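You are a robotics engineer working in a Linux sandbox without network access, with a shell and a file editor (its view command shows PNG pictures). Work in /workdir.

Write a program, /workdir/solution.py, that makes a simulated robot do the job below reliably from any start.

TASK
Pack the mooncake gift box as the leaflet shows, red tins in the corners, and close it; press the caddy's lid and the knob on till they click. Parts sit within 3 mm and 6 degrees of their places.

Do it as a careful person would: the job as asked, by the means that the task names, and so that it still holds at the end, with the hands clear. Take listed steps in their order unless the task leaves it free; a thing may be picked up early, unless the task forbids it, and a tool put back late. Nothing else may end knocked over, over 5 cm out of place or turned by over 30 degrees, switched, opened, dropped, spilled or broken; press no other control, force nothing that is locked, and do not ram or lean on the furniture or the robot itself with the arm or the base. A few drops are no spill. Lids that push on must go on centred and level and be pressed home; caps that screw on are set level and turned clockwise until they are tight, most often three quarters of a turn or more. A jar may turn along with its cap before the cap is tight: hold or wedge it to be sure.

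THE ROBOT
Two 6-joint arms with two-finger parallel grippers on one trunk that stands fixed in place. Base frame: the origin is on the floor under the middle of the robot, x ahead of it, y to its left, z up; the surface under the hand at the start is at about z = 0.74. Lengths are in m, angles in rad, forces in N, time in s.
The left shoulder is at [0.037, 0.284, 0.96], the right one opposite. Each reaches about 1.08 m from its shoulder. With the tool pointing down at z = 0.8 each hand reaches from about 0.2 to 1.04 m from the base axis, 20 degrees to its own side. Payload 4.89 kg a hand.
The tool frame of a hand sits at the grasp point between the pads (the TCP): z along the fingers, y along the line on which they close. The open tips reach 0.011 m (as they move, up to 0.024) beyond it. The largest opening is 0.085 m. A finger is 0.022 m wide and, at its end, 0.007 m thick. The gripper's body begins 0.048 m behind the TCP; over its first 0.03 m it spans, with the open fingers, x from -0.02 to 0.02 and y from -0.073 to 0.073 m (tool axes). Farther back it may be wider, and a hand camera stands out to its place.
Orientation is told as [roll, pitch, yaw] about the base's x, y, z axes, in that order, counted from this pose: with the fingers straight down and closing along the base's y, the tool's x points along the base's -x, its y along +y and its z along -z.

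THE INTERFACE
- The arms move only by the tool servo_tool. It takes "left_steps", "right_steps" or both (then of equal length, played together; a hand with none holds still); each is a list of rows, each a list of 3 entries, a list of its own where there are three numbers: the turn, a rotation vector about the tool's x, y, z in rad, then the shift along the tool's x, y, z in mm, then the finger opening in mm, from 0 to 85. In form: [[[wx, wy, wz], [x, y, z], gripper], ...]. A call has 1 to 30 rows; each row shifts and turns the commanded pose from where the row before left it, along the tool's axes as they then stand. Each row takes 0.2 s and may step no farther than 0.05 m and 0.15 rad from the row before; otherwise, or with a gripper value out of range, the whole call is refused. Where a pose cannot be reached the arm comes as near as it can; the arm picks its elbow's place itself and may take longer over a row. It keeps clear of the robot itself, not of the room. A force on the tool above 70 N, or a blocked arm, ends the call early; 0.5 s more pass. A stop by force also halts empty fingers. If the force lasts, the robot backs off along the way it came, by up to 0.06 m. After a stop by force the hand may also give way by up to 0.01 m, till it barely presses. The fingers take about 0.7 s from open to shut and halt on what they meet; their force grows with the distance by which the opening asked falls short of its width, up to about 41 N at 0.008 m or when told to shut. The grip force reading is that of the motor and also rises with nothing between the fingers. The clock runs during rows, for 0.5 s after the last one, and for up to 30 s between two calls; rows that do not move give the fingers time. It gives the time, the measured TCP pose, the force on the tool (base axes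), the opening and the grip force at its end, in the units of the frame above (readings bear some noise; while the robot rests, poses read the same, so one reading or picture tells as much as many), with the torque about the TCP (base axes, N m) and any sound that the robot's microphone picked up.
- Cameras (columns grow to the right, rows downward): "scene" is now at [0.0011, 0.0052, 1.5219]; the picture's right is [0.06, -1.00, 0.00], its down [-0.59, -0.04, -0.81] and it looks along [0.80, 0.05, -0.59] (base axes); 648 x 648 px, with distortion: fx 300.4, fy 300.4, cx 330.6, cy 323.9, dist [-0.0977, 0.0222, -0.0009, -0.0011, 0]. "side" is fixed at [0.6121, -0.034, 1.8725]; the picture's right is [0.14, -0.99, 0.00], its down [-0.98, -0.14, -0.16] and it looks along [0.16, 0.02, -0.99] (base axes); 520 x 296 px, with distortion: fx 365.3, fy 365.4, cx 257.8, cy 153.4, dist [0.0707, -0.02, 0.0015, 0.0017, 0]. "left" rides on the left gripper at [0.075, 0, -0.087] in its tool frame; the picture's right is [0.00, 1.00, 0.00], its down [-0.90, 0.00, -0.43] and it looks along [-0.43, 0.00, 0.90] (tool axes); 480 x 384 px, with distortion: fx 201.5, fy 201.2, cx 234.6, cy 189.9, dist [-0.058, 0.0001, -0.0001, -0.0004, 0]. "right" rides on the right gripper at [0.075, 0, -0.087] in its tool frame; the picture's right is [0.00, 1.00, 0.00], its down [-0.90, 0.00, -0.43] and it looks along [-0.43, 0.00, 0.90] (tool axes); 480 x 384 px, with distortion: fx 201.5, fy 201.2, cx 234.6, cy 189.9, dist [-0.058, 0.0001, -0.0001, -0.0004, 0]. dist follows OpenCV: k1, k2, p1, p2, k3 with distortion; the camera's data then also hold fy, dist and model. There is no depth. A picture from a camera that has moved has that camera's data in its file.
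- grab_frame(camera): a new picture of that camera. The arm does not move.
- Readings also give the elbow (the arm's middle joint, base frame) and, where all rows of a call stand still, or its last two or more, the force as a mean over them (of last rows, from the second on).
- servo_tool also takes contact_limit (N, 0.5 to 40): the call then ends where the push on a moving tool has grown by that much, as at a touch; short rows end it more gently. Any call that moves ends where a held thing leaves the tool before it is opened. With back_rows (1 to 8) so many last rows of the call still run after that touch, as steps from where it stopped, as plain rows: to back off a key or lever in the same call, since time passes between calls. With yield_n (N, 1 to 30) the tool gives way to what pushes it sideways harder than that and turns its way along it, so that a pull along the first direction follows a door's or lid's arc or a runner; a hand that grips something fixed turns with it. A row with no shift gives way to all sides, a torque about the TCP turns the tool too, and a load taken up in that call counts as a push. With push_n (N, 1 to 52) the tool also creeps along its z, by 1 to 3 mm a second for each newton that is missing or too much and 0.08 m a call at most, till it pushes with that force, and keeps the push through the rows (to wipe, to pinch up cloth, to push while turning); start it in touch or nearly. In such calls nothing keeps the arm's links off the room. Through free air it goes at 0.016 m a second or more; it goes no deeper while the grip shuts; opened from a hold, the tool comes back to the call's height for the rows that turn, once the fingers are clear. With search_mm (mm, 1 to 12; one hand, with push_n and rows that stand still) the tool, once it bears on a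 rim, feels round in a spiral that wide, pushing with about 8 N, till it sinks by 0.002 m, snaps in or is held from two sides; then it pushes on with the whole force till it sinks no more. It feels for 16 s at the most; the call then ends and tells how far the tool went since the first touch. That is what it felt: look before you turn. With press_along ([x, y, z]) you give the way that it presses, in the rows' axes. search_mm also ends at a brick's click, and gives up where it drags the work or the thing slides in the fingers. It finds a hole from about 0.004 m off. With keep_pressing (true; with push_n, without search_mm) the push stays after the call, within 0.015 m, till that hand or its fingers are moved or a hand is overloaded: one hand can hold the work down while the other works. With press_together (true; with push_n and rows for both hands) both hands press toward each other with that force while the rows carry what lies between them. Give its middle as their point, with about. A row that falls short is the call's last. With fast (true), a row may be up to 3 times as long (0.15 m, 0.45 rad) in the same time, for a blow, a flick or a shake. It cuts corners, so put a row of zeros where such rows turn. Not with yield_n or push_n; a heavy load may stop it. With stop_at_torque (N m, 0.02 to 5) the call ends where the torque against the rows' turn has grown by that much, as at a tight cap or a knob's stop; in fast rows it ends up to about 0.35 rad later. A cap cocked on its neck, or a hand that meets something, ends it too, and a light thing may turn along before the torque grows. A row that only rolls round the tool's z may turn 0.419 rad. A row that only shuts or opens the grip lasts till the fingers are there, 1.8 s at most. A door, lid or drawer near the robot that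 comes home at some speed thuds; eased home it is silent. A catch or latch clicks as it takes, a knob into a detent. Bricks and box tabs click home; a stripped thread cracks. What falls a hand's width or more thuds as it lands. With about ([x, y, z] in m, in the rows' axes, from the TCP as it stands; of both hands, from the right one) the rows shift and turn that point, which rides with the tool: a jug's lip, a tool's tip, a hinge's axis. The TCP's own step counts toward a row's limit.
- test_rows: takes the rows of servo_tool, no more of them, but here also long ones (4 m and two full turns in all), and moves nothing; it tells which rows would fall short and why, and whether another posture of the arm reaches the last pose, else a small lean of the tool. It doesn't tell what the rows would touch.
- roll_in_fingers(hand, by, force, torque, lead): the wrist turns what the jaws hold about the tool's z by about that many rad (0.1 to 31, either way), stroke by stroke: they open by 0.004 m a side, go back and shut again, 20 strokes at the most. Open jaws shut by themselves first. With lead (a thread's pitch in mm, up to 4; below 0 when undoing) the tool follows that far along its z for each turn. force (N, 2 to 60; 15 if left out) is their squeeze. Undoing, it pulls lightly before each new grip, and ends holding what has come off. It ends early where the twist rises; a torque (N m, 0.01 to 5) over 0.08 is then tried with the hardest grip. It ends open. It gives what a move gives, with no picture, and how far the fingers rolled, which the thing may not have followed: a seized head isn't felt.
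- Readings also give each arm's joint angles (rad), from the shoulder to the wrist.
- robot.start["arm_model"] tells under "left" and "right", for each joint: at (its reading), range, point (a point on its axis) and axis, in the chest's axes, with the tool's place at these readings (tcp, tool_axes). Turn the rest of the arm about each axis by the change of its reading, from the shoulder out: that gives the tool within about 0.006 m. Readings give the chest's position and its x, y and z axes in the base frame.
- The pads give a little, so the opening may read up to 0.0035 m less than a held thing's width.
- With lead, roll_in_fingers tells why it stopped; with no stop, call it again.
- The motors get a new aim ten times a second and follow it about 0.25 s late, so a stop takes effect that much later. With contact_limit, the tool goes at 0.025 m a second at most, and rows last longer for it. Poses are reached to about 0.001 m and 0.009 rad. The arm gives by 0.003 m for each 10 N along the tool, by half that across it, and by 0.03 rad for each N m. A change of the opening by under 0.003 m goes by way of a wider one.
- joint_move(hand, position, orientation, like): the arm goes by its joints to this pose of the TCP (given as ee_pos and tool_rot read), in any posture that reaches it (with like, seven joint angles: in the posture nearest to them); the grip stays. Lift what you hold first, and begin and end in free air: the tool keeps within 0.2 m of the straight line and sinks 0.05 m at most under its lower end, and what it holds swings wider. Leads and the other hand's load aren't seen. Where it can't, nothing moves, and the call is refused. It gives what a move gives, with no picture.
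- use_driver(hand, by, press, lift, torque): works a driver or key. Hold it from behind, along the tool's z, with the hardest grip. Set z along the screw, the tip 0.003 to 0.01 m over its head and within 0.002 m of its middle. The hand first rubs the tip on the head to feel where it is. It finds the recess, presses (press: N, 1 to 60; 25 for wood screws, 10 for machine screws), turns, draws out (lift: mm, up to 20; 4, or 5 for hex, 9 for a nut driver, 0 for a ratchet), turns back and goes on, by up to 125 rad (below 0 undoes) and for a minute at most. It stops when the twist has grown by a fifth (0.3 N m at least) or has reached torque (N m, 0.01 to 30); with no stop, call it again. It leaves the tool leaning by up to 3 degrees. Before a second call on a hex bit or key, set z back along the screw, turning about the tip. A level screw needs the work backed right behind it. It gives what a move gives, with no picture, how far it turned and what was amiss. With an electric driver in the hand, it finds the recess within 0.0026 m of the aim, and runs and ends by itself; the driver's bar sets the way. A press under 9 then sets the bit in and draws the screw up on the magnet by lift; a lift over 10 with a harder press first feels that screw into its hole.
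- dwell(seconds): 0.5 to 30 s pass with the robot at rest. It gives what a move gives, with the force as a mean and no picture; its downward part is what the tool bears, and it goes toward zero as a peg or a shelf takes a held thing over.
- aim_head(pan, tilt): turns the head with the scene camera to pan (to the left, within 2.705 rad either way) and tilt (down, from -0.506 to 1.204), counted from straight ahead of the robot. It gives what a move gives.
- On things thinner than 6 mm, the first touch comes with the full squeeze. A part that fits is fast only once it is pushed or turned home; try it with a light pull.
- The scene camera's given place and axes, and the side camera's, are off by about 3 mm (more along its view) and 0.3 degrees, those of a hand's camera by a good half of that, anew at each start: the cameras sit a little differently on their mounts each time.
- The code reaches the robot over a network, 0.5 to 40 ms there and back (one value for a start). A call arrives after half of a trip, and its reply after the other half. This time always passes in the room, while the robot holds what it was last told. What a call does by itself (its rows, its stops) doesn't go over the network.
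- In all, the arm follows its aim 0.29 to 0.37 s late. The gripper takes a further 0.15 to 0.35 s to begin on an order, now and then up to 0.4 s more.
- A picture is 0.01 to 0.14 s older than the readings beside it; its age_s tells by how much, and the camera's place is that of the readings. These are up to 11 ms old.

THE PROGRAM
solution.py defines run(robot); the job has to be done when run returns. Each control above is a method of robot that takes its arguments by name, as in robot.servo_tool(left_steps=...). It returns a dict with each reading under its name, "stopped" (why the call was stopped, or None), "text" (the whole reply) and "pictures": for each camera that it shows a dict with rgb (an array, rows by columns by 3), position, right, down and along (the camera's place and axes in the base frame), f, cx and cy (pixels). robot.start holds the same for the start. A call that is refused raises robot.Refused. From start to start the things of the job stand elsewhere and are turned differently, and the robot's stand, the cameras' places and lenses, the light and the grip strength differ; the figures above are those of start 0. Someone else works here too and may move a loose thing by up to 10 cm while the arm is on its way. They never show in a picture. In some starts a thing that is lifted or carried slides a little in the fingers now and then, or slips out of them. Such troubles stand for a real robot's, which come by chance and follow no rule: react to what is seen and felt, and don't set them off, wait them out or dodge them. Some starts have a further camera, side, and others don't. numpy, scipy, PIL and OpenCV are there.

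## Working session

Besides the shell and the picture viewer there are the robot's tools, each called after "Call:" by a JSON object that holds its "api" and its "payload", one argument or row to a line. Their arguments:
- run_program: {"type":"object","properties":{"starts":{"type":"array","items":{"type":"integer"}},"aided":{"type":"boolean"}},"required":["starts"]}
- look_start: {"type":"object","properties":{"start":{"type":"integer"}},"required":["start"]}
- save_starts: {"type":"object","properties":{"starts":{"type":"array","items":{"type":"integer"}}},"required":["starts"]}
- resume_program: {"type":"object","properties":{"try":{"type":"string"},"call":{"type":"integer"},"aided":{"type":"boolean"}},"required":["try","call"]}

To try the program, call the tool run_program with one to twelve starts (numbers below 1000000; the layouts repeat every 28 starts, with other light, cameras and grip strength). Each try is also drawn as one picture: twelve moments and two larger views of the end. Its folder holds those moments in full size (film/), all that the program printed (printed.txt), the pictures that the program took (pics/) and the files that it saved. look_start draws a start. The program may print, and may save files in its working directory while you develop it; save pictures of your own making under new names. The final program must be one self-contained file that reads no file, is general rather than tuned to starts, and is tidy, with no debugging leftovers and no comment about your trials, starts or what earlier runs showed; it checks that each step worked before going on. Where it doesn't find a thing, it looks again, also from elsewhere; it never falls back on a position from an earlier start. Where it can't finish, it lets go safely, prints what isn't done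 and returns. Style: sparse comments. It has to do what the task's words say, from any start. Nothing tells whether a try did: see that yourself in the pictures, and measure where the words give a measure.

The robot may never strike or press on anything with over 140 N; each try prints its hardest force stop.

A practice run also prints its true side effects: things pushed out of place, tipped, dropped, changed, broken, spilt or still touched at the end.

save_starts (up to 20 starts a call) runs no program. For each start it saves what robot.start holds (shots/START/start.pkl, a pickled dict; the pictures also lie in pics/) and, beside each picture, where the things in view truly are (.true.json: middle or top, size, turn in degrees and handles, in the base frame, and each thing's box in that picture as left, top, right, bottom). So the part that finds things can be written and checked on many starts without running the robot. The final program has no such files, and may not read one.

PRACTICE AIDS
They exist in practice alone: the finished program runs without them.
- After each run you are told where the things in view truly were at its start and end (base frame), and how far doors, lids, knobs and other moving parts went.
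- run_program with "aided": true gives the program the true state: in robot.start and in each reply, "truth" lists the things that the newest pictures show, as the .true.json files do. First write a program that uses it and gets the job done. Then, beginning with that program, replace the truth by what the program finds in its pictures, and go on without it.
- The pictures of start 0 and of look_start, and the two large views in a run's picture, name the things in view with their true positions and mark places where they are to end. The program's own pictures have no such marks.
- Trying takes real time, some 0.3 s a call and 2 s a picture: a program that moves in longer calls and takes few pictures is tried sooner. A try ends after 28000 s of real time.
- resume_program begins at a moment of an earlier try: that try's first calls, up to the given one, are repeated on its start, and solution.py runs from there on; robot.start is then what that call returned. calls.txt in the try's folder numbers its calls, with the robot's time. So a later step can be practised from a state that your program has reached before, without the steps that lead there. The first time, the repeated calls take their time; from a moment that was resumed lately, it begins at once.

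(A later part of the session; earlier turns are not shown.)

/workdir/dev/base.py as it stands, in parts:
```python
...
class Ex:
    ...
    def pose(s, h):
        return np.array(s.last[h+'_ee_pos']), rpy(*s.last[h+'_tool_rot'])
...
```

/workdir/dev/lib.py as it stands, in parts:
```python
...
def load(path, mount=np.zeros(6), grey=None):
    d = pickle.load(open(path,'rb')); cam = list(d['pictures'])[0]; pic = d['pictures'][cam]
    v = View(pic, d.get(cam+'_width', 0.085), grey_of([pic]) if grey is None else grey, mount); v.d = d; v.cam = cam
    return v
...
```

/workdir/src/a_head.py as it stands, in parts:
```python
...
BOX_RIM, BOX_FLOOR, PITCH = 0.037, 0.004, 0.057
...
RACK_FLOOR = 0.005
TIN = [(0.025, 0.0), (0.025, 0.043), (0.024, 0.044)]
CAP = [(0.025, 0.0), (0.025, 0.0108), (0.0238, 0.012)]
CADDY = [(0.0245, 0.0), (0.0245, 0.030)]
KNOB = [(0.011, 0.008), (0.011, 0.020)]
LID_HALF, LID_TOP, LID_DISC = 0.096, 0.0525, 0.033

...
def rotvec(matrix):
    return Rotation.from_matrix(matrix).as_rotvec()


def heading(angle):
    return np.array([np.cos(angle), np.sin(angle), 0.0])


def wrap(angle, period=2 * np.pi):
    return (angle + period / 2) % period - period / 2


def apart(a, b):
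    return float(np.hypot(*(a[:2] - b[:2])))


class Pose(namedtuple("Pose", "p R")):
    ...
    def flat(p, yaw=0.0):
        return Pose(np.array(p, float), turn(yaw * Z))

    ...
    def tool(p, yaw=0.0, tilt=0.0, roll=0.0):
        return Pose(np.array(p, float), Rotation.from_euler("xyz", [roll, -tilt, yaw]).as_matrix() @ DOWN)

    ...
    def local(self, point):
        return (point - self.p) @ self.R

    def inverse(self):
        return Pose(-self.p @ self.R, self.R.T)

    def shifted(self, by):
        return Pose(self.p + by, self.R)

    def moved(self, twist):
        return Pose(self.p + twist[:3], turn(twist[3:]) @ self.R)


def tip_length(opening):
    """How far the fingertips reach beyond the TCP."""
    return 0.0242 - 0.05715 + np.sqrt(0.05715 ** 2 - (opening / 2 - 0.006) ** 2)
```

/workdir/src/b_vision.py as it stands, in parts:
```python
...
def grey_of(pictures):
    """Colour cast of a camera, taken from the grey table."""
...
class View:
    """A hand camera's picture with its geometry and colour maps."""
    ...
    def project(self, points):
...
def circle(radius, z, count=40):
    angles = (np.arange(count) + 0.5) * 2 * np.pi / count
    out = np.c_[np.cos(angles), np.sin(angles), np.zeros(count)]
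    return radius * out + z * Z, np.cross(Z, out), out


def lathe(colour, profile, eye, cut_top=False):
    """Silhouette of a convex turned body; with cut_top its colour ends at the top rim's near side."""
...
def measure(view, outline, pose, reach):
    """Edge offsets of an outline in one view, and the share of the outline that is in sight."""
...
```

```bash
cd /workdir && cat dev/base.py dev/lib.py dev/dims.py dev/ex4.py dev/mont.py
```

```text
import numpy as np, cv2, pickle, time
from scipy.spatial.transform import Rotation as Rot

R0 = np.diag([-1.0, 1.0, -1.0])

def rpy(r, p, y):
    return Rot.from_euler('xyz', [r, p, y]).as_matrix() @ R0

class Ex:
    def __init__(s, robot):
        s.r = robot; s.last = robot.start; s.grip = {'left': 85., 'right': 85.}; s.n = 0
        for h in s.grip: s.grip[h] = min(85., 1000*s.last[h+'_width'])
    def pose(s, h):
        return np.array(s.last[h+'_ee_pos']), rpy(*s.last[h+'_tool_rot'])
    def rows(s, h, p1, R1, step=0.045, turn=0.14, g=None):
        p0, Ra = s.pose(h)
        w = Rot.from_matrix(Ra.T @ R1).as_rotvec()
        d = np.asarray(p1) - p0
        n = max(1, int(np.ceil(max(np.linalg.norm(d)/step, np.linalg.norm(w)/turn))))
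        out = []
        if g is not None: s.grip[h] = g
        for i in range(n):
            Ri = Ra @ Rot.from_rotvec(w*i/n).as_matrix()
            out.append([list(map(float, w/n)), list(map(float, Ri.T @ d/n*1000)), float(s.grip[h])])
        return out
    def servo(s, h, rows, **kw):
        for i in range(0, len(rows), 30):
            s.last = s.r.servo_tool(**{h+'_steps': rows[i:i+30]}, **kw)
        return s.last
    def move(s, h, p1, R1, step=0.045, g=None, **kw):
        r = s.servo(h, s.rows(h, p1, R1, step=step, g=g), **kw)
        p, R = s.pose(h)
        print('move', h, np.round(p1, 4), 'err', np.round((p-p1)*1000, 1), np.round(Rot.from_matrix(R @ R1.T).as_rotvec(), 4), 'F', r[h+'_wrist_force'], 'w', r[h+'_width'], r['stopped'], list(r.get('pictures', {})), 't', r['time_s'])
        return r
    def setgrip(s, h, g):
        s.grip[h] = g
        r = s.servo(h, [[[0,0,0],[0,0,0],float(g)]])
        print('grip', h, g, r[h+'_width'], r[h+'_grip_force'], r[h+'_wrist_force'], r[h+'_ee_pos'])
        return r
    def snap(s, cam, name):
        r = s.r.grab_frame(camera=cam)
        p = r['pictures'][cam]
        pickle.dump({**s.last, **r}, open(f'{name}.pkl', 'wb'))
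        return r
import sys, pickle, glob, os, json
import numpy as np
np.set_printoptions(suppress=True, linewidth=200, precision=4)
_src = ''.join(open(f).read() for f in sorted(glob.glob('/workdir/src/*.py')))
exec(compile(_src, 'sol', 'exec'))
def load(path, mount=np.zeros(6), grey=None):
    d = pickle.load(open(path,'rb')); cam = list(d['pictures'])[0]; pic = d['pictures'][cam]
    v = View(pic, d.get(cam+'_width', 0.085), grey_of([pic]) if grey is None else grey, mount); v.d = d; v.cam = cam
    return v
def draw(v, items, scale=2, crop=None, free=False):
    im = v.picture['rgb'][..., ::-1].copy()
    if free: im[v.free == 0] = im[v.free == 0]//2 + np.array([60,0,60],np.uint8)
    im = cv2.resize(im, None, fx=scale, fy=scale, interpolation=cv2.INTER_CUBIC)
    for outline, pose in items:
        if isinstance(outline, str): outline = OUTLINES[outline]
        for colour, P, T, I in outline(pose.local(v.eye.p)):
            if len(P):
                for u in v.project(pose.at(P)):
                    cv2.circle(im, tuple(np.round(((u+0.5)*scale-0.5)*8).astype(int)), 8, (255,255,0), -1, cv2.LINE_AA, 3)
    if crop: im = im[int(crop[1]*scale):int(crop[3]*scale), int(crop[0]*scale):int(crop[2]*scale)]
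    return im
def sheet(ims, cols, out='/workdir/pics/m.png'):
    H = max(i.shape[0] for i in ims); W = max(i.shape[1] for i in ims)
    ims = [cv2.copyMakeBorder(i,0,H-i.shape[0],0,W-i.shape[1],cv2.BORDER_CONSTANT) for i in ims]
    while len(ims) % cols: ims.append(np.zeros_like(ims[0]))
    cv2.imwrite(out, np.vstack([np.hstack(ims[i:i+cols]) for i in range(0,len(ims),cols)]))
def around(v, p, r):
    u = v.project(np.array(p)); return (max(0,int(u[0]-r)), max(0,int(u[1]-r)), int(u[0]+r), int(u[1]+r))
from lib import *
q=np.load('q0.npy'); mL=q[9:15]*[1,1,1,-1,-1,-1]; mR=q[15:21]*[1,1,1,-1,-1,-1]
g=grey_of([load(f'../runs/003_start3/a{i}.pkl').picture for i in (5,7,8)]); gr=grey_of([load(f'../runs/003_start3/a{i}.pkl').picture for i in (9,11)]); print(g,gr)
L=lambda n,r='003':load(f'../runs/{r}_start3/{n}.pkl',mL,g); Rr=lambda n,r='003':load(f'../runs/{r}_start3/{n}.pkl',mR,gr)
ims=[]
def go(kind,views,p,yaw=0,ways=SLIDE,r=45):
    f=fit(views,OUTLINES[kind],Pose.flat(p,yaw),ways); print(kind,f.pose.p,f.pose.yaw,f.support,f.seen)
    for v in views:
        ff=fit([v],OUTLINES[kind],f.pose,ways); print('   ',(ff.pose.p-f.pose.p)*1000,ff.support)
        ims.append(draw(v,[(kind,f.pose)],180/r,around(v,f.pose.p+[0,0,0.015],r)))
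go('cap',[L('a8'),L('b8','005')],[0.694,0.287,0.74],r=60)
go('knob',[L('a8'),L('b7','005')],[0.71,0.218,0.74],r=36)
go('caddy',[Rr('a11'),Rr('b9','005')],[0.814,-0.009,0.74],r=60)
go('red',[Rr('a11'),Rr('b9','005')],[0.917,-0.029,0.74],r=45)
go('lid',[L('a7')],[0.886,0.485,0.74],np.radians(150),SLIDE_TURN,r=170)
go('card',[Rr('d6','006'),Rr('b10','005')],[0.653,-0.148,0.745],np.radians(-91),SLIDE_TURN,r=170)
ims.append(draw(L('a5'),[],0.75,free=True))
sheet(ims,4)
def run(robot):
    e = Ex(robot)
    def look(h, p, r, name):
        e.servo(h, e.rows(h, p, rpy(*r)) + [[[0,0,0],[0,0,0],85.]]*3)
        e.snap(h, name)
    e.move('right', [0.5, -0.5, 1.0], rpy(0, 0, 0))
    for i, (p, r) in enumerate([([0.76,0.12,1.0],(0,0,0)), ([0.76,0.42,1.0],(0,0,0)), ([0.92,0.42,0.98],(0,-0.15,0)), ([0.88,0.12,0.98],(0,-0.15,0))]):
        look('left', p, r, 's%d' % i)
    e.move('left', [0.5, 0.5, 1.0], rpy(0, 0, 0))
    for i, (p, r) in enumerate([([0.78,-0.42,1.0],(0,0,0)), ([0.78,-0.15,1.0],(0,0,0)), ([0.92,-0.15,0.98],(0,-0.25,0)), ([0.95,-0.42,0.98],(0,-0.25,0))]):
        look('right', p, r, 's%d' % (i+4))
import sys, cv2, numpy as np, pickle
def load(p):
    if p.endswith('.pkl'):
        d = pickle.load(open(p,'rb'))
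        d = list(d['pictures'].values())[0] if 'pictures' in d else d
        return d['rgb'][..., ::-1].copy()
    return cv2.imread(p)
out, scale, cols = sys.argv[1], float(sys.argv[2]), int(sys.argv[3])
ims = []
for p in sys.argv[4:]:
    crop = None
    if ':' in p:
        p, c = p.split(':'); crop = list(map(int, c.split(',')))
    im = load(p)
    if crop: im = im[crop[1]:crop[3], crop[0]:crop[2]]
    im = cv2.resize(im, None, fx=scale, fy=scale, interpolation=cv2.INTER_CUBIC if scale>1 else cv2.INTER_AREA)
    cv2.putText(im, '/'.join(p.split('/')[-1:]), (4, 14), 0, 0.45, (0,255,255), 1)
    ims.append(im)
H = max(i.shape[0] for i in ims); W = max(i.shape[1] for i in ims)
ims = [cv2.copyMakeBorder(i,0,H-i.shape[0],0,W-i.shape[1],cv2.BORDER_CONSTANT) for i in ims]
while len(ims) % cols: ims.append(np.zeros_like(ims[0]))
cv2.imwrite(out, np.vstack([np.hstack(ims[i:i+cols]) for i in range(0,len(ims),cols)]))
```

View /workdir/pics/m.png

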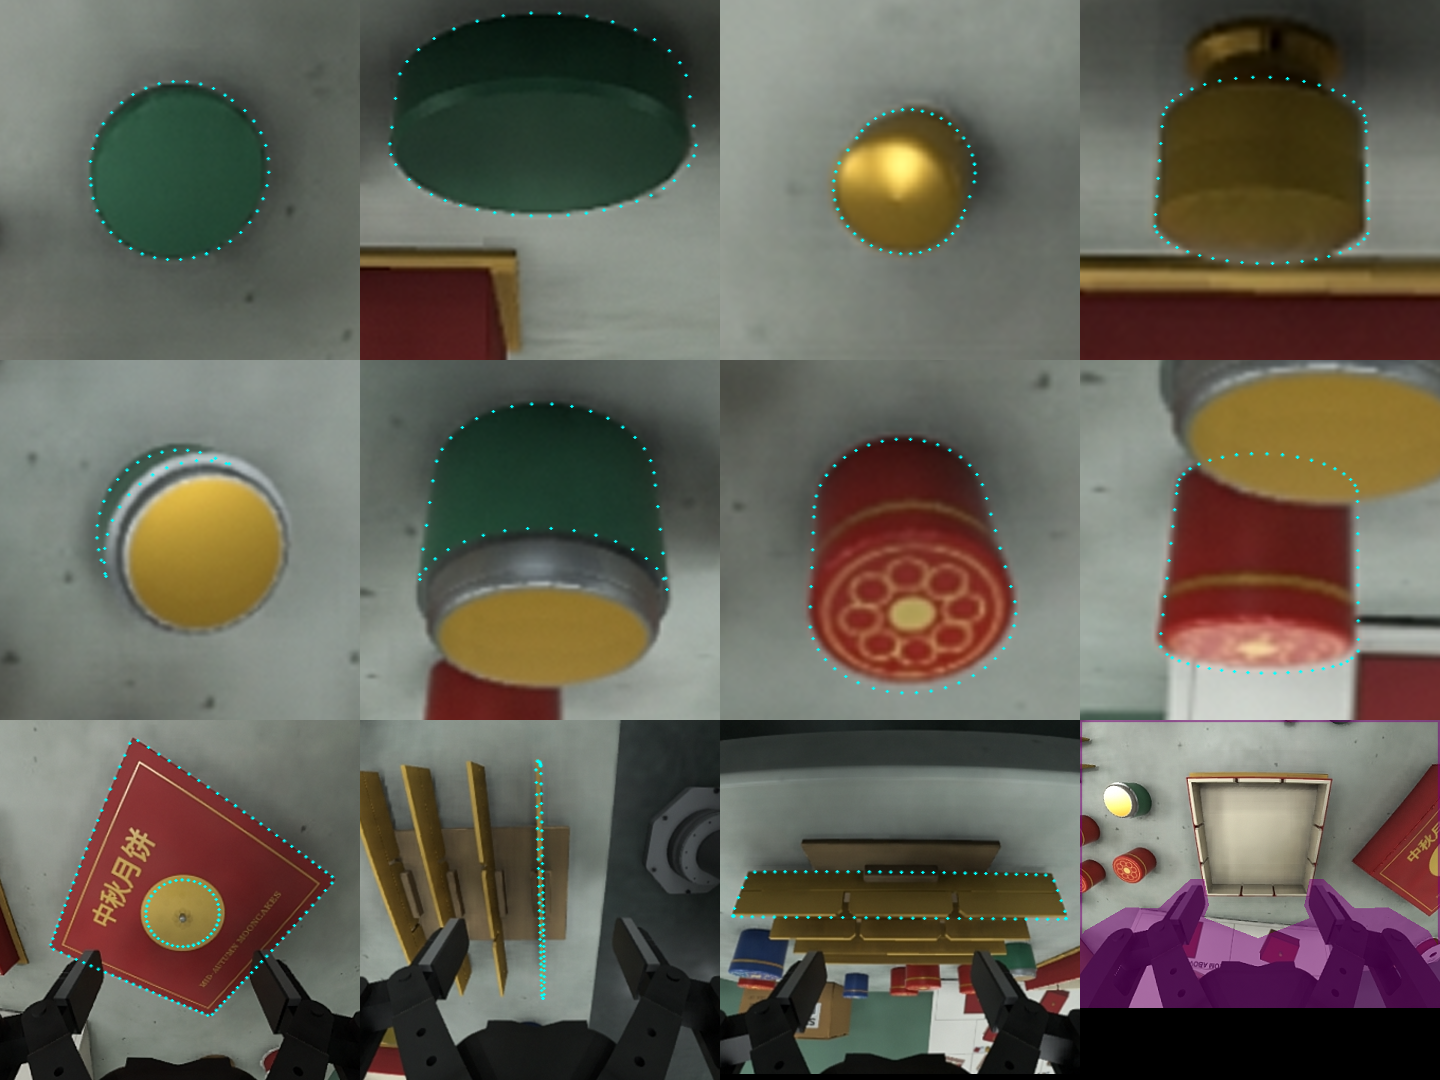

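```bash
cd /workdir && python dev/mont.py pics/m2.png 1 4 runs/007_start36/s{0,1,2,3,4,5,6,7}.pkl; cat shots/3/pics/*scene.true.json 2>/dev/null | head -c 3000; ls shots/3 shots/3/pics; cat dev/ba0.py | head -80
```

```text
{"time_s": 0.0, "things": [{"name": "mooncake box base", "centre": [0.88, 0.181, 0.758], "size": [0.2, 0.2, 0.037], "yaw": 180.0, "tilt": 0, "foot_top_z": [0.74, 0.777], "box": [257, 220, 327, 270]}, {"name": "slotted card divider", "centre": [0.653, -0.148, 0.759], "size": [0.178, 0.002, 0.028], "yaw": -91.0, "tilt": 0, "foot_top_z": [0.745, 0.773], "box": [368, 296, 434, 307]}, {"name": "slotted card divider", "centre": [0.689, -0.148, 0.759], "size": [0.178, 0.002, 0.028], "yaw": -91.0, "tilt": 0, "foot_top_z": [0.745, 0.773], "box": [368, 286, 433, 297]}, {"name": "slotted card divider", "centre": [0.725, -0.149, 0.759], "size": [0.178, 0.002, 0.028], "yaw": -91.0, "tilt": 180, "foot_top_z": [0.745, 0.773], "box": [368, 277, 431, 288]}, {"name": "slotted card divider", "centre": [0.761, -0.149, 0.759], "size": [0.178, 0.002, 0.028], "yaw": -91.0, "tilt": 180, "foot_top_z": [0.745, 0.773], "box": [369, 268, 430, 280]}, {"name": "lotus mooncake tin", "centre": [0.917, -0.029, 0.762], "size": [0.05, 0.05, 0.044], "yaw": -127.0, "tilt": 0, "foot_top_z": [0.74, 0.784], "box": [351, 228, 367, 248]}, {"name": "lotus mooncake tin", "centre": [0.87, -0.362, 0.762], "size": [0.05, 0.05, 0.044], "yaw": 47.0, "tilt": 0, "foot_top_z": [0.74, 0.784], "box": [454, 241, 474, 262]}, {"name": "lotus mooncake tin", "centre": [0.857, -0.119, 0.762], "size": [0.05, 0.05, 0.044], "yaw": -22.0, "tilt": 0, "foot_top_z": [0.74, 0.784], "box": [379, 240, 397, 261]}, {"name": "lotus mooncake tin", "centre": [0.94, -0.145, 0.762], "size": [0.05, 0.05, 0.044], "yaw": 12.0, "tilt":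 0, "foot_top_z": [0.74, 0.784], "box": [386, 224, 403, 244]}, {"name": "bean mooncake tin", "centre": [0.676, 0.052, 0.762], "size": [0.05, 0.05, 0.044], "yaw": -29.0, "tilt": 0, "foot_top_z": [0.74, 0.784], "box": [321, 279, 338, 302]}, {"name": "bean mooncake tin", "centre": [0.771, -0.299, 0.762], "size": [0.05, 0.05, 0.044], "yaw": -132.0, "tilt": 0, "foot_top_z": [0.74, 0.784], "box": [439, 262, 459, 283]}, {"name": "bean mooncake tin", "centre": [0.997, -0.241, 0.762], "size": [0.05, 0.05, 0.044], "yaw": 114.0, "tilt": 0, "foot_top_z": [0.74, 0.784], "box": [413, 216, 431, 235]}, {"name": "bean mooncake tin", "centre": [0.975, -0.335, 0.762], "size": [0.05, 0.05, 0.044], "yaw": -139.0, "tilt": 0, "foot_top_z": [0.74, 0.784], "box": [442, 221, 460, 240]}, {"name": "tea caddy", "centre": [0.814, -0.009, 0.76], "size": [0.049, 0.049, 0.04], "yaw": -108.0, "tilt": 0, "foot_top_z": [0.74, 0.78], "box": [344, 250, 361, 269]}, {"name": "mooncake box lid", "centre": [0.886, 0.485, 0.771], "size": [0.192, 0.192, 0.062], "yaw": 150.0, "tilt": 0, "foot_top_z": [0.74, 0.801], "box": [156, 207, 244, 272]}, {"name": "tea caddy lid", "centre": [0.694, 0.287, 0.746], "size": [0.05, 0.05, 0.012], "yaw": -65.0, "tilt": 0, "foot_top_z": [0.74, 0.752], "box": [241, 279, 258, 295]}]}shots/3:
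pics
start.pkl

shots/3/pics:
000_left.json
000_left.png
000_left.true.json
000_right.json
000_right.png
000_right.true.json
000_scene.json
000_scene.png
000_scene.true.json
000_side.json
000_side.png
000_side.true.json
from vis0 import *
from scipy.optimize import least_squares
for pre,n in (('c',10),('d',10)):
    for i in range(0,n,3):
        d,cam,v = load(f'../runs/006_start3/{pre}{i}.pkl')
        R = rpy(*d[cam+'_tool_rot']); p=np.array(d[cam+'_ee_pos'])
        print(cam, np.round(R.T@(v.c-p)*1000,1), np.round(v.R@R,4).ravel())
views=[load(f'../runs/006_start3/c{i}.pkl')[2] for i in range(10)]+[load(f'../runs/006_start3/d{i}.pkl')[2] for i in range(5)]
hand=[0]*10+[1]*5
names='x y yaw a za b zb f zf'.split()
q=np.r_[0.88,0.181,0,0.0895,0.777,0.092,0.776,0.1,0.743,np.zeros(12)]
ts=np.r_[np.linspace(-.082,-.036,10),np.linspace(-.021,.021,9),np.linspace(.036,.082,10)]
def model(q,kind):
    h,z={'a':(q[3],q[4]),'b':(q[5],q[6]),'f':(q[7],q[8])}[kind]
    P=[];T=[];N=[]
    for k in range(4):
        an=q[2]+k*np.pi/2; n=np.array([np.cos(an),np.sin(an),0]); t=np.array([-n[1],n[0],0])
        P.append(np.r_[q[:2],z]+h*n+ts[:,None]*t); T.append(np.tile(t,(len(ts),1))); N.append(np.tile(n,(len(ts),1)))
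    return np.vstack(P),np.vstack(T),np.vstack(N)
for reach in (6,4,2.5,2,2):
    obs=[]
    for v,h in zip(views,hand):
        v.set(q[9+6*h:15+6*h])
        red=v.rgb[...,0]-v.rgb[...,1]; gold=v.rgb[...,1]-v.rgb[...,2]
        dark=cv2.dilate((v.rgb.max(2)<45).astype(np.uint8),np.ones((7,7)))
        for kind in 'abf':
            P,T,N=model(q,kind)
            outside=np.sum((v.c-P)*N,1)
            if kind=='a': m,n,ok=find_edges(v,red,P,T,N,reach,8)
            if kind=='b': m,n,ok=find_edges(v,red,P,T,-N,reach,8); ok&=outside<-0.005
            if kind=='f': m,n,ok=find_edges(v,gold,P,T,-N,reach,8); ok&=outside>0.01
            ok&=sample(dark.astype(np.float32),m)<0.5
            obs.append((v,h,kind,m,n,ok))
    def res(q,split=False):
        out=[]
        for v,h,kind,m,n,ok in obs:
            v.set(q[9+6*h:15+6*h])
            out.append(np.sum((v.project(model(q,kind)[0][ok])-m[ok])*n[ok],1))
        return out if split else np.concatenate(out)
    r=least_squares(res,q,loss='cauchy',f_scale=0.3,x_scale=1e-3); q=r.x
    print(reach,len(r.fun),np.median(abs(r.fun)).round(3),dict(zip(names,np.round(q[:9]*1000,2))),np.round(q[9:]*1000,2))
for o,e in zip(obs,res(q,True)):
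    if len(e): print(o[2],len(e),np.round(np.median(e),2),np.round(np.median(abs(e)),2),end=' | ')
np.save('q0.npy',q)
```

View /workdir/pics/m2.png

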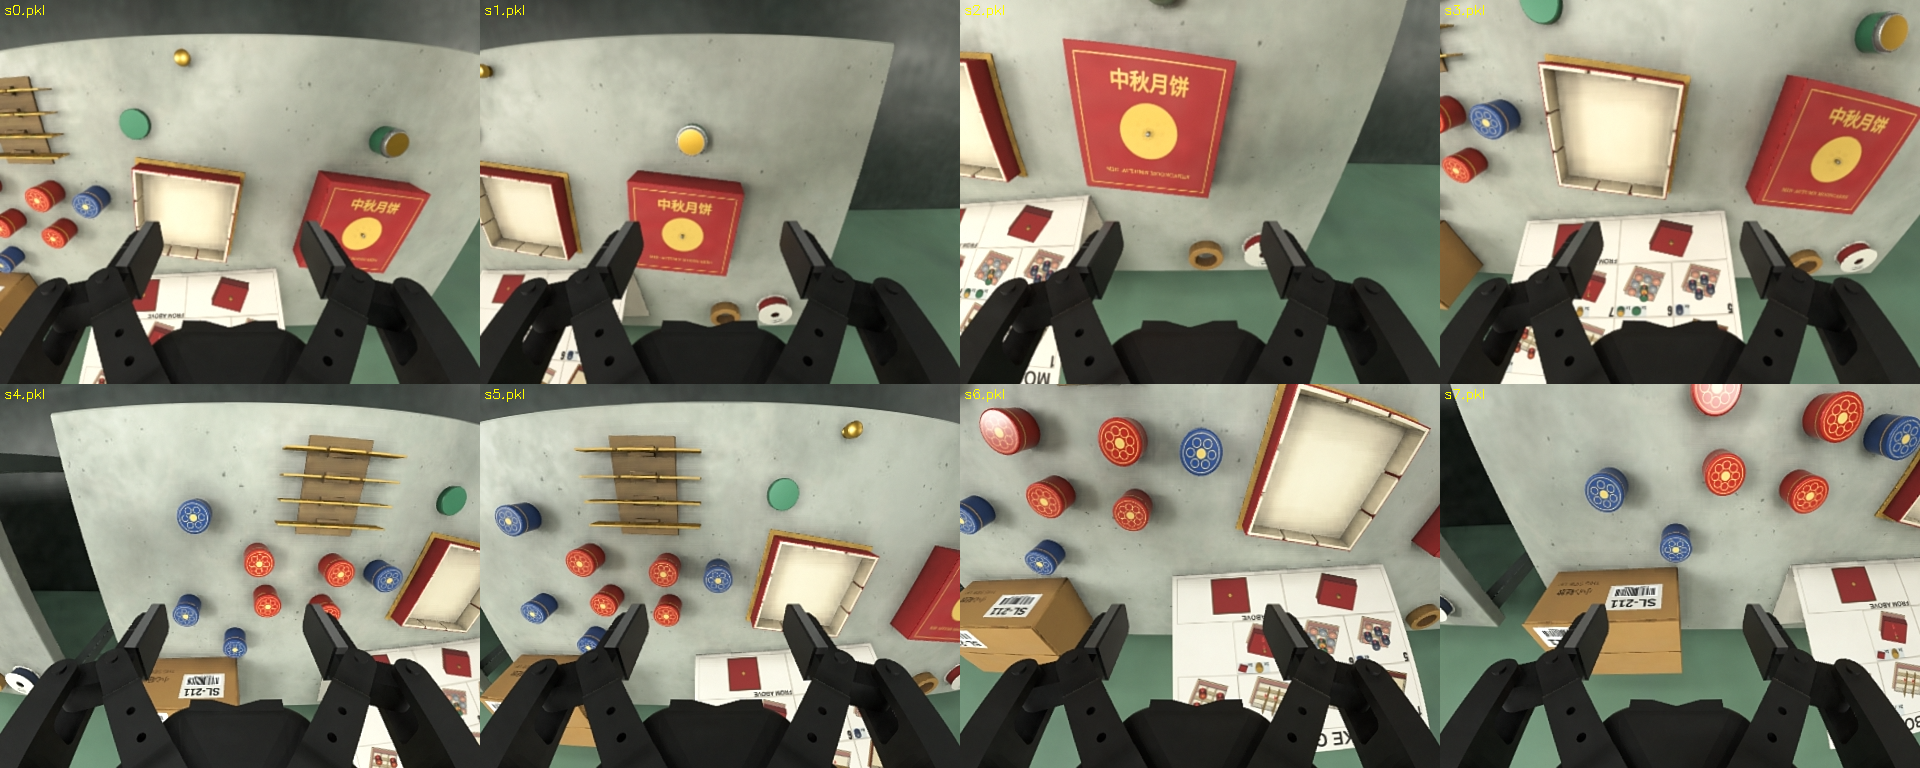

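```bash
cd /workdir && python - <<'E'
import pickle,glob,numpy as np
np.set_printoptions(suppress=True,linewidth=200,precision=4)
for s in range(0,14,2):
    d=pickle.load(open(f'shots/{s}/start.pkl','rb'))
    print(s,d['chest position'] if 'chest position' in d else [k for k in d], list(d['pictures']), d['left_ee_pos'], d['right_ee_pos'])
am=d['arm_model']; print(type(am), am.keys() if hasattr(am,'keys') else '')
print(am['left'])
E
cat > dev/dims2.py <<'E'
from lib import *
import lib
from scipy.optimize import least_squares
q=np.load('q0.npy'); mL=q[9:15]*[1,1,1,-1,-1,-1]; mR=q[15:21]*[1,1,1,-1,-1,-1]
files=[f for r in ('003','005','006') for f in sorted(glob.glob(f'../runs/{r}_start3/*.pkl'))]
raw=[load(f) for f in files]
g={c:grey_of([v.picture for v in raw if v.cam==c]) for c in ('left','right') }
V=[]
for f,v in zip(files,raw):
    if v.cam in g:
        w=load(f,mL if v.cam=='left' else mR,g[v.cam]); w.name=f; V.append(w)
def tune(name,make,par,places,maxd=0.33,minsup=0.5):
    par=np.array(par,float); poses=[Pose.flat(p) for p in places]; n=len(par)
    for reach in (4,3,2,2):
        obs=[]
        for k,p in enumerate(poses):
            for v in V:
                if np.linalg.norm(v.eye.p-p.p)>maxd: continue
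                f=fit([v],make(par),p,SLIDE,(3,2))
                if f.support<minsup or f.seen<0.6 or apart(f.pose.p,p.p)>0.003: continue
                m=measure(v,make(par),p,reach)
                obs.append((k,v,m[1][m[4]]+m[2][m[4]]*m[3][m[4]][:,None]))
        def res(x):
            out=[]
            for k,v,uv in obs:
                p=Pose.flat([*x[n+2*k:n+2*k+2],0.74])
                parts=make(x[:n])(p.local(v.eye.p))
                P=p.at(np.vstack([a[1] for a in parts])); T=np.vstack([a[2] for a in parts]); I=np.vstack([a[3] for a in parts])
                u=v.project(P); t=v.project(P+1e-4*T)-u; t/=np.linalg.norm(t,axis=1)[:,None]; nn=t[:,::-1]*[-1,1]; nn*=np.sign(np.sum((v.project(P+1e-4*I)-u)*nn,1))[:,None]
                j=np.argmin(np.linalg.norm(uv[:,None]-u[None],axis=2),1)
                out.append(np.sum((uv-u[j])*nn[j],1))
            return np.concatenate(out)
        x0=np.r_[par,np.concatenate([p.p[:2] for p in poses])]
        r=least_squares(res,x0,loss='cauchy',f_scale=0.4,x_scale=1e-3,diff_step=1e-5,max_nfev=15)
        par=r.x[:n]; poses=[Pose.flat([*r.x[n+2*k:n+2*k+2],0.74]) for k in range(len(poses))]
    print(name,len(obs),'views',np.median(abs(r.fun)).round(3),'par',par*1000,[p.p[:2] for p in poses])
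tune('red',lambda a:(lambda e:[lathe('red',[(a[0],0),(a[0],a[1]),(a[2],a[3])],e)]),[.0245,.041,.022,.044],[[.917,-.029,.74],[.857,-.119,.74],[.87,-.362,.74],[.94,-.145,.74]])
tune('blue',lambda a:(lambda e:[lathe('blue',[(a[0],0),(a[0],a[1]),(a[2],a[3])],e)]),[.0245,.041,.022,.044],[[.676,.052,.74],[.771,-.299,.74],[.997,-.241,.74]])
tune('cap',lambda a:(lambda e:[lathe('green',[(a[0],0),(a[0],a[1]),(a[2],a[3])],e)]),[.0247,.0105,.0235,.012],[[.694,.2878,.74]])
tune('knob',lambda a:(lambda e:[lathe('gold',[(a[0],a[1]),(a[0],a[2])],e)]),[.011,.008,.02],[[.7105,.2207,.74]])
tune('caddy',lambda a:(lambda e:[lathe('green',[(a[0],0),(a[0],a[1])],e,True),('gold',*(lambda P,T,O:(P,T,-O))(*circle(a[2],a[3])))]),[.0245,.031,.0205,.04],[[.815,-.009,.74]],minsup=0.3)
tune('disc',lambda a:(lambda e:[('red',*circle(a[0],a[1]))]),[.037,.0525],[[.8854,.4858,.74]],maxd=0.4)
E
cd dev && time python dims2.py
```

```text
0 [-0.0, 0.0, 0.9601] ['scene', 'right', 'left', 'side'] [0.5761, 0.1965, 1.0398] [0.5936, -0.293, 1.0449]
2 [-0.0002, 0.0, 0.9602] ['scene', 'right', 'left', 'side'] [0.5915, 0.1418, 0.9851] [0.6246, -0.2997, 1.0394]
4 [0.0001, -0.0001, 0.9599] ['scene', 'right', 'left', 'side'] [0.5508, 0.1029, 1.0622] [0.5111, -0.3468, 1.0108]
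6 [-0.0, 0.0, 0.9599] ['scene', 'right', 'left', 'side'] [0.7053, 0.2843, 0.9956] [0.6555, -0.4373, 1.022]
8 [0.0001, 0.0, 0.9601] ['scene', 'right', 'left', 'side'] [0.5481, 0.1172, 1.0836] [0.6152, -0.379, 0.9819]
10 [-0.0, 0.0, 0.96] ['scene', 'right', 'left', 'side'] [0.5476, 0.1198, 0.9875] [0.5973, -0.3927, 1.0837]
12 [0.0, 0.0001, 0.96] ['scene', 'right', 'left', 'side'] [0.6565, 0.3197, 1.0621] [0.6394, -0.3306, 0.9861]
<class 'dict'> dict_keys(['left', 'right'])
{'at': [-0.0576, 0.24609, 0.0, 1.49924, 1.74568, 1.57045, -0.05777], 'range': [[-2.96706, 2.96706], [-1.65806, 1.95477], [0.0, 0.0], [0.03491, 2.86234], [-1.15192, 4.76475], [-2.96706, 2.96706], [-3.05433, 3.05433]], 'point': [[0.06, 0.42, 0.0], [0.068, 0.2822, 0.0], [0.068, 0.2822, 0.0], [0.1638, 0.419, 0.4122], [0.5492, 0.4412, 0.3441], [0.5565, 0.3144, 0.3441], [0.6564, 0.3202, 0.2441]], 'axis': [[0.0, 0.0, -1.0], [-0.0576, 0.9983, 0.0], [0.0, 0.0, 0.0], [-0.0576, 0.9983, 0.0], [0.0576, -0.9983, 0.0], [0.9983, 0.0576, 0.0002], [-0.0003, 0.0003, 1.0]], 'slides': [False, False, False, False, False, False, False], 'tcp': [0.6564, 0.3201, 0.1021], 'tool_axes': [[-1.0, 0.0002, -0.0003], [0.0002, 1.0, -0.0003], [0.0003, -0.0003, -1.0]]}
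red 16 views 0.433 par [23.5733 42.9952 17.6535 44.7994] [array([ 0.9175, -0.03  ]), array([ 0.8577, -0.1197]), array([-4.6183,  0.1234]), array([ 0.9423, -0.1449])]
blue 9 views 0.38 par [23.035  25.1699 24.6932 42.8383] [array([0.6756, 0.0522]), array([ 0.7714, -0.2994]), array([ 0.997, -0.241])]
cap 8 views 0.305 par [24.3919 10.8886 24.6414  9.6714] [array([0.6938, 0.2874])]
knob 14 views 0.376 par [10.6465  8.4062 19.0727] [array([0.7101, 0.2208])]
caddy 12 views 0.288 par [23.5904 30.4866 19.1355 39.4991] [array([ 0.8136, -0.009 ])]
disc 1 views 0.065 par [  3.8357 208.9694] [array([0.813 , 0.4805])]/workdir/dev/dims2.py:29: RuntimeWarning: invalid value encountered in divide
  u=v.project(P); t=v.project(P+1e-4*T)-u; t/=np.linalg.norm(t,axis=1)[:,None]; nn=t[:,::-1]*[-1,1]; nn*=np.sign(np.sum((v.project(P+1e-4*I)-u)*nn,1))[:,None]

real	0m37.793s
user	0m36.912s
sys	0m1.311s
```

```bash
cd /workdir && cat > src/c_arm.py <<'E'


# ---------------------------------------------------------------- arms

WIDE = 0.085
STEP, ANGLE_STEP = 0.001, np.radians(0.5)


class Arm:
    def __init__(self, robot, hand):
        self.robot, self.hand = robot, hand
        self.side = 1 if hand == "left" else -1
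        self.base = np.array(robot.start["chest position"]) + robot.start["arm_model"][hand]["point"][0]
        self.reply = robot.start
        self.opening = min(WIDE, self.width)
        self.grey, self.mount = None, np.zeros(6)

    @property
    def pose(self):
        roll, pitch, yaw = self.reply[self.hand + "_tool_rot"]
        return Pose.tool(self.reply[self.hand + "_ee_pos"], yaw, -pitch, roll)

    @property
    def width(self):
        return self.reply[self.hand + "_width"]

    @property
    def force(self):
        return np.array(self.reply[self.hand + "_wrist_force"])

    @property
    def clicked(self):
        return "click" in self.reply["text"].lower()

    def bearing(self, point):
        return float(np.arctan2(*(point - self.base)[1::-1]))

    def stretch(self, pose):
        """Length that the upper and lower arm must span for this pose."""
        wrist = pose.p - 0.242 * pose.R[:, 2] - self.base
        azimuth = np.arctan2(wrist[1], wrist[0]) + self.side * np.arcsin(0.134 / max(np.hypot(*wrist[:2]), 0.134))
        across = np.cross(Z, heading(azimuth))
        link = np.cross(pose.R[:, 2], across)
        return float(np.linalg.norm(wrist - 0.1 * link / np.linalg.norm(link) + self.side * 0.134 * across))

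    def rows(self, goals, stride=0.04, swing=0.13, start=None):
        here, rows = start or self.pose, []
        for goal in goals:
            first, last = here.angles, goal.angles
            for angles, pose in ((first, here), (last, goal)):
                angles[0] = self.bearing(pose.p) + wrap(angles[0] - self.bearing(pose.p))
            count = int(max(np.linalg.norm(goal.p - here.p) / stride, np.linalg.norm(last - first) / swing)) + 1
            for p, angles in zip(np.linspace(here.p, goal.p, count + 1)[1:], np.linspace(first, last, count + 1)[1:]):
                there = Pose.tool(p, *angles)
                rows.append([rotvec(here.R.T @ there.R).tolist(), (1000 * here.local(p)).tolist(), 1000 * self.opening])
                here = there
        return rows

    def still(self, count):
        return [[[0.0] * 3, [0.0] * 3, 1000 * self.opening]] * count

    def play(self, rows, **options):
        """Plays the rows; returns why they were stopped, or None."""
        for first in range(0, len(rows), 30):
            self.reply = self.robot.servo_tool(**{self.hand + "_steps": rows[first:first + 30]}, **options)
            if self.reply["stopped"]:
                break
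        return self.reply["stopped"]

    def go(self, *goals, stride=0.04, rest=2):
        return self.play(self.rows(goals, stride) + self.still(rest))

    def settle(self, goal):
        """Steps the aim, which moves in whole millimetres and half degrees, to the nearest it gets to the goal."""
        for _ in range(3):
            here = self.pose
            shift = np.round((goal.p - here.p) / STEP) * STEP
            spin = np.round(rotvec(goal.R @ here.R.T) / ANGLE_STEP) * ANGLE_STEP
            if not shift.any() and not spin.any():
                break
            self.go(here.moved(np.r_[shift, spin]), rest=3)

    def feel(self, by, limit, stride=0.003):
        """Moves by this much; returns whether a push of this size stopped it."""
        return bool(self.play(self.rows([self.pose.shifted(by)], stride), contact_limit=limit))

    def grip(self, opening):
        self.opening = float(np.clip(opening, 0.0, WIDE))
        self.play(self.still(1))
        return self.width

    def snap(self):
        picture = self.robot.grab_frame(camera=self.hand)["pictures"][self.hand]
        return View(picture, self.width, grey_of([picture]) if self.grey is None else self.grey, self.mount)
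E
python - <<'E'
import re
s=open('/workdir/src/a_head.py').read()
s=s.replace("TIN = [(0.025, 0.0), (0.025, 0.043), (0.024, 0.044)]","TIN = [(0.0243, 0.0), (0.0243, 0.0415), (0.022, 0.044)]")
s=s.replace("CAP = [(0.025, 0.0), (0.025, 0.0108), (0.0238, 0.012)]","CAP = [(0.0246, 0.0), (0.0246, 0.0108), (0.0234, 0.012)]")
s=s.replace("0.0525, 0.033","0.0525, 0.037").replace("KNOB = [(0.011, 0.008), (0.011, 0.020)]","KNOB = [(0.0107, 0.008), (0.0107, 0.0195)]").replace("CADDY = [(0.0245, 0.0), (0.0245, 0.030)]","CADDY = [(0.024, 0.0), (0.024, 0.0305)]")
open('/workdir/src/a_head.py','w').write(s)
E
cat > dev/tools.py <<'E'

import pickle
np.set_printoptions(suppress=True, linewidth=200, precision=4)
MOUNT3 = {'left': np.array(%s), 'right': np.array(%s)}
def say(a, tag=''):
    r = a.reply; h = a.hand
    extra = [l for l in r['text'].split('\n') if 'sound' in l.lower() or 'click' in l.lower() or 'hear' in l.lower()]
    print(tag, h, a.pose.p, np.round(a.pose.angles, 3), 'F', a.force, 'T', r[h+'_ft_torque'], 'w', a.width, 'g', r[h+'_grip_force'], (r['stopped'] or '')[:90], extra or '')
def keep(a, name):
    v = a.snap()
    pickle.dump({**{k: x for k, x in a.reply.items() if k != 'pictures'}, 'pictures': {a.hand: v.picture}}, open(name + '.pkl', 'wb'))
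    return v
def arms3(robot):
    L, R = Arm(robot, 'left'), Arm(robot, 'right')
    L.mount, R.mount = MOUNT3['left'], MOUNT3['right']
    return L, R
E
python - <<'E'
import numpy as np
q=np.load('/workdir/dev/q0.npy'); mL=q[9:15]*[1,1,1,-1,-1,-1]; mR=q[15:21]*[1,1,1,-1,-1,-1]
s=open('/workdir/dev/tools.py').read()%(np.round(mL,5).tolist(),np.round(mR,5).tolist())
open('/workdir/dev/tools.py','w').write(s); print(mL,mR,q[:9])
E
cat > dev/t1.py <<'E'

def run(robot):
    L, R = arms3(robot)
    R.go(Pose.tool([0.5, -0.5, 1.0]))
    L.go(Pose.tool([0.88, 0.18, 0.93]), rest=3)
    v = keep(L, 'box0')
    box = fit([v], box_outline, Pose.flat([0.8806, 0.1815, 0.74], -0.0066), SLIDE_TURN); print(box.pose.p, box.pose.yaw, box.support)
    box = box.pose
    cards = [Pose.flat([0.6529 + 0.036 * k, -0.1478 - 0.0006 * k, 0.745], -1.587) for k in range(4)]
    slots = [box @ Pose.flat([0, s * PITCH / 2, BOX_FLOOR]) for s in (-1, 1)] + [box @ Pose.flat([s * PITCH / 2, 0, BOX_FLOOR], -np.pi / 2) for s in (1, -1)]
    for k in range(4):
        c, s = cards[k], slots[k]
        L.opening = 0.022
        g = Pose.tool(c.p + (0.028 - 0.012 + tip_length(0.002)) * Z, c.yaw)
        L.go(Pose.tool([*L.pose.p[:2], 0.88], L.pose.angles[0]), g.shifted(0.07 * Z), rest=3)
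        L.settle(g.shifted(0.07 * Z))
        v = keep(L, 'card%d_a' % k)
        f = fit([v], OUTLINES['card'], c, SLIDE_TURN); print('card', k, f.pose.p, f.pose.yaw, f.support, f.seen)
        L.go(g.shifted(0.02 * Z)); L.settle(g.shifted(0.02 * Z))
        print(L.feel(-0.02 * Z, 4)); L.settle(g); say(L, 'down')
        L.grip(0); say(L, 'shut')
        held = L.pose.inverse() @ c
        L.go(g.shifted(0.012 * Z), stride=0.004); say(L, 'pull')
        L.go(g.shifted(0.07 * Z), stride=0.02); say(L, 'up')
        keep(L, 'card%d_b' % k)
        t = s @ held.inverse()
        L.go(t.shifted(0.07 * Z), t.shifted(0.04 * Z)); L.settle(t.shifted(0.04 * Z)); say(L, 'over'); print('  goal', t.p, t.angles)
        keep(L, 'card%d_c' % k)
        print(L.feel(-0.044 * Z, 5)); say(L, 'in'); print('  gap', (L.pose.p - t.p) * 1000)
        if k == 0: print(L.reply['text'])
        L.grip(0.022); say(L, 'open')
        L.go(t.shifted(0.07 * Z), stride=0.02)
        keep(L, 'card%d_d' % k)
    L.opening = WIDE
    L.go(Pose.tool([0.88, 0.18, 0.93]), rest=3)
    keep(L, 'box1')
E
cat src/*.py dev/tools.py dev/t1.py > solution.py
```

```text
[-8.99351649e-04  7.49577614e-05 -1.44539955e-04 -6.02435267e-04
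  3.16554234e-03 -2.39045808e-03] [ 0.00282789  0.00138034 -0.00236686  0.0028547   0.00113651  0.00081662] [ 0.88064245  0.18144876 -0.00654378  0.09032284  0.77550974  0.09230934
  0.77589571  0.10036976  0.73922917]
```

Call:
{"api": "run_program", "payload": {
  "starts": [3]
}}

```text
start 3: the program ran to its end; ended at 132 s after 87 calls; force stops 0; side effects: none; picture: runs/008_start3/film.png
truly, at the start (base frame, m): mooncake box base middle [0.88, 0.181, 0.758], turned 180.0 degrees; slotted card divider middle [0.653, -0.148, 0.759], turned -91.0 degrees; slotted card divider middle [0.689, -0.148, 0.759], turned -91.0 degrees; slotted card divider middle [0.725, -0.149, 0.759], turned -91.0 degrees; slotted card divider middle [0.761, -0.149, 0.759], turned -91.0 degrees; lotus mooncake tin middle [0.917, -0.029, 0.762], turned -127.0 degrees; lotus mooncake tin middle [0.87, -0.362, 0.762], turned 47.0 degrees; lotus mooncake tin middle [0.857, -0.119, 0.762], turned -22.0 degrees; lotus mooncake tin middle [0.94, -0.145, 0.762], turned 12.0 degrees; bean mooncake tin middle [0.676, 0.052, 0.762], turned -29.0 degrees; bean mooncake tin middle [0.771, -0.299, 0.762], turned -132.0 degrees; bean mooncake tin middle [0.997, -0.241, 0.762], turned 114.0 degrees; bean mooncake tin middle [0.975, -0.335, 0.762], turned -139.0 degrees; tea caddy middle [0.814, -0.009, 0.76], turned -108.0 degrees; mooncake box lid middle [0.886, 0.485, 0.771], turned 150.0 degrees; tea caddy lid middle [0.694, 0.287, 0.746], turned -65.0 degrees
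truly, at the end (base frame, m): 
.005 ]
True
in left [0.881  0.2096 0.7865] [ 0.007  0.002 -0.007] F [-0.6  1.1  0.4] T [-0.02, -0.01, -0.02] w 0.0023 g 18.6 stopped in row 15 (left hand): the force on the tool changed by as much as was asked; the  
  gap [ 0.2442 -0.4893  2.8   ]
open left [0.881  0.2097 0.7865] [ 0.007  0.002 -0.007] F [ 0.8  0.2 -0.1] T [-0.01, 0.02, -0.01] w 0.0219 g 0.1  
card 2 [ 0.7253 -0.1478  0.745 ] -1.5884048471453156 0.9166666666666666 1.0
False
down left [ 0.7251 -0.1494  0.7846] [-1.588  0.002  0.002] F [ 0.2 -0.2  0.2] T [-0.05, -0.03, -0.01] w 0.0219 g 0.0  
shut left [ 0.7251 -0.1494  0.7846] [-1.588  0.002  0.002] F [-0.4  0.6 -0.4] T [-0.01, -0.02, -0.01] w 0.0022 g 18.6  
pull left [ 0.725  -0.1485  0.7974] [-1.588  0.002  0.002] F [ 0.6 -0.2  0.1] T [-0.02, -0.02, 0.0] w 0.0022 g 18.6  
up left [ 0.7259 -0.1488  0.8557] [-1.589 -0.005 -0.007] F [ 1.4 -0.4  0.3] T [-0.01, 0.01, 0.0] w 0.0022 g 17.8  
over left [0.9092 0.1813 0.824 ] [-1.567  0.005  0.004] F [-0.4  0.  -0.1] T [-0.01, 0.0, 0.01] w 0.0022 g 18.1  
  goal [0.9092 0.1809 0.7836] [-1.5711  0.002   0.002 ]
True
in left [0.9098 0.1802 0.7866] [-1.567  0.004  0.004] F [ 0.7 -0.7  1.6] T [0.05, -0.02, 0.04] w 0.0022 g 18.2 stopped in row 15 (left hand): the force on the tool changed by as much as was asked; the  
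  gap [ 0.6132 -0.7068  3.    ]
open left [0.9098 0.1802 0.7866] [-1.567  0.004  0.004] F [ 0.2 -0.4  0. ] T [-0.01, 0.0, 0.03] w 0.0223 g 0.1  
card 3 [ 0.7615 -0.1483  0.745 ] -1.5847553611391734 0.984375 1.0
False
down left [ 0.7613 -0.1499  0.7853] [-1.583  0.002 -0.002] F [0.3 0.1 0. ] T [0.0, 0.01, -0.02] w 0.0223 g 0.1  
shut left [ 0.7612 -0.1499  0.7852] [-1.585 -0.007 -0.002] F [ 0.1  0.5 -0.8] T [0.01, -0.03, 0.0] w 0.0024 g 18.0  
pull left [ 0.7606 -0.1499  0.7968] [-1.583  0.002 -0.002] F [ 0.1 -0.2  0.4] T [0.01, 0.01, -0.01] w 0.0024 g 18.6  
up left [ 0.7608 -0.1491  0.8546] [-1.592  0.002 -0.   ] F [ 0.  -0.6 -0.2] T [-0.03, -0.07, 0.0] w 0.0024 g 18.5  
over left [0.8524 0.1807 0.8243] [-1.569 -0.004  0.   ] F [ 0.2  0.2 -0.9] T [0.02, 0.01, 0.01] w 0.0024 g 17.7  
  goal [0.8523 0.181  0.7842] [-1.5681 -0.007  -0.002 ]
True
in left [0.8528 0.1808 0.8148] [-1.569 -0.005 -0.002] F [ 0.  -0.3  0.4] T [0.07, -0.01, 0.05] w 0.0024 g 18.5 stopped in row 6 (left hand): the force on the tool changed by as much as was asked; the c 
  gap [ 0.5149 -0.1702 30.6   ]
open left [0.854  0.181  0.8146] [-1.569 -0.005  0.   ] F [-0.6 -0.1  0.5] T [0.01, 0.04, -0.03] w 0.022 g 0.0
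```

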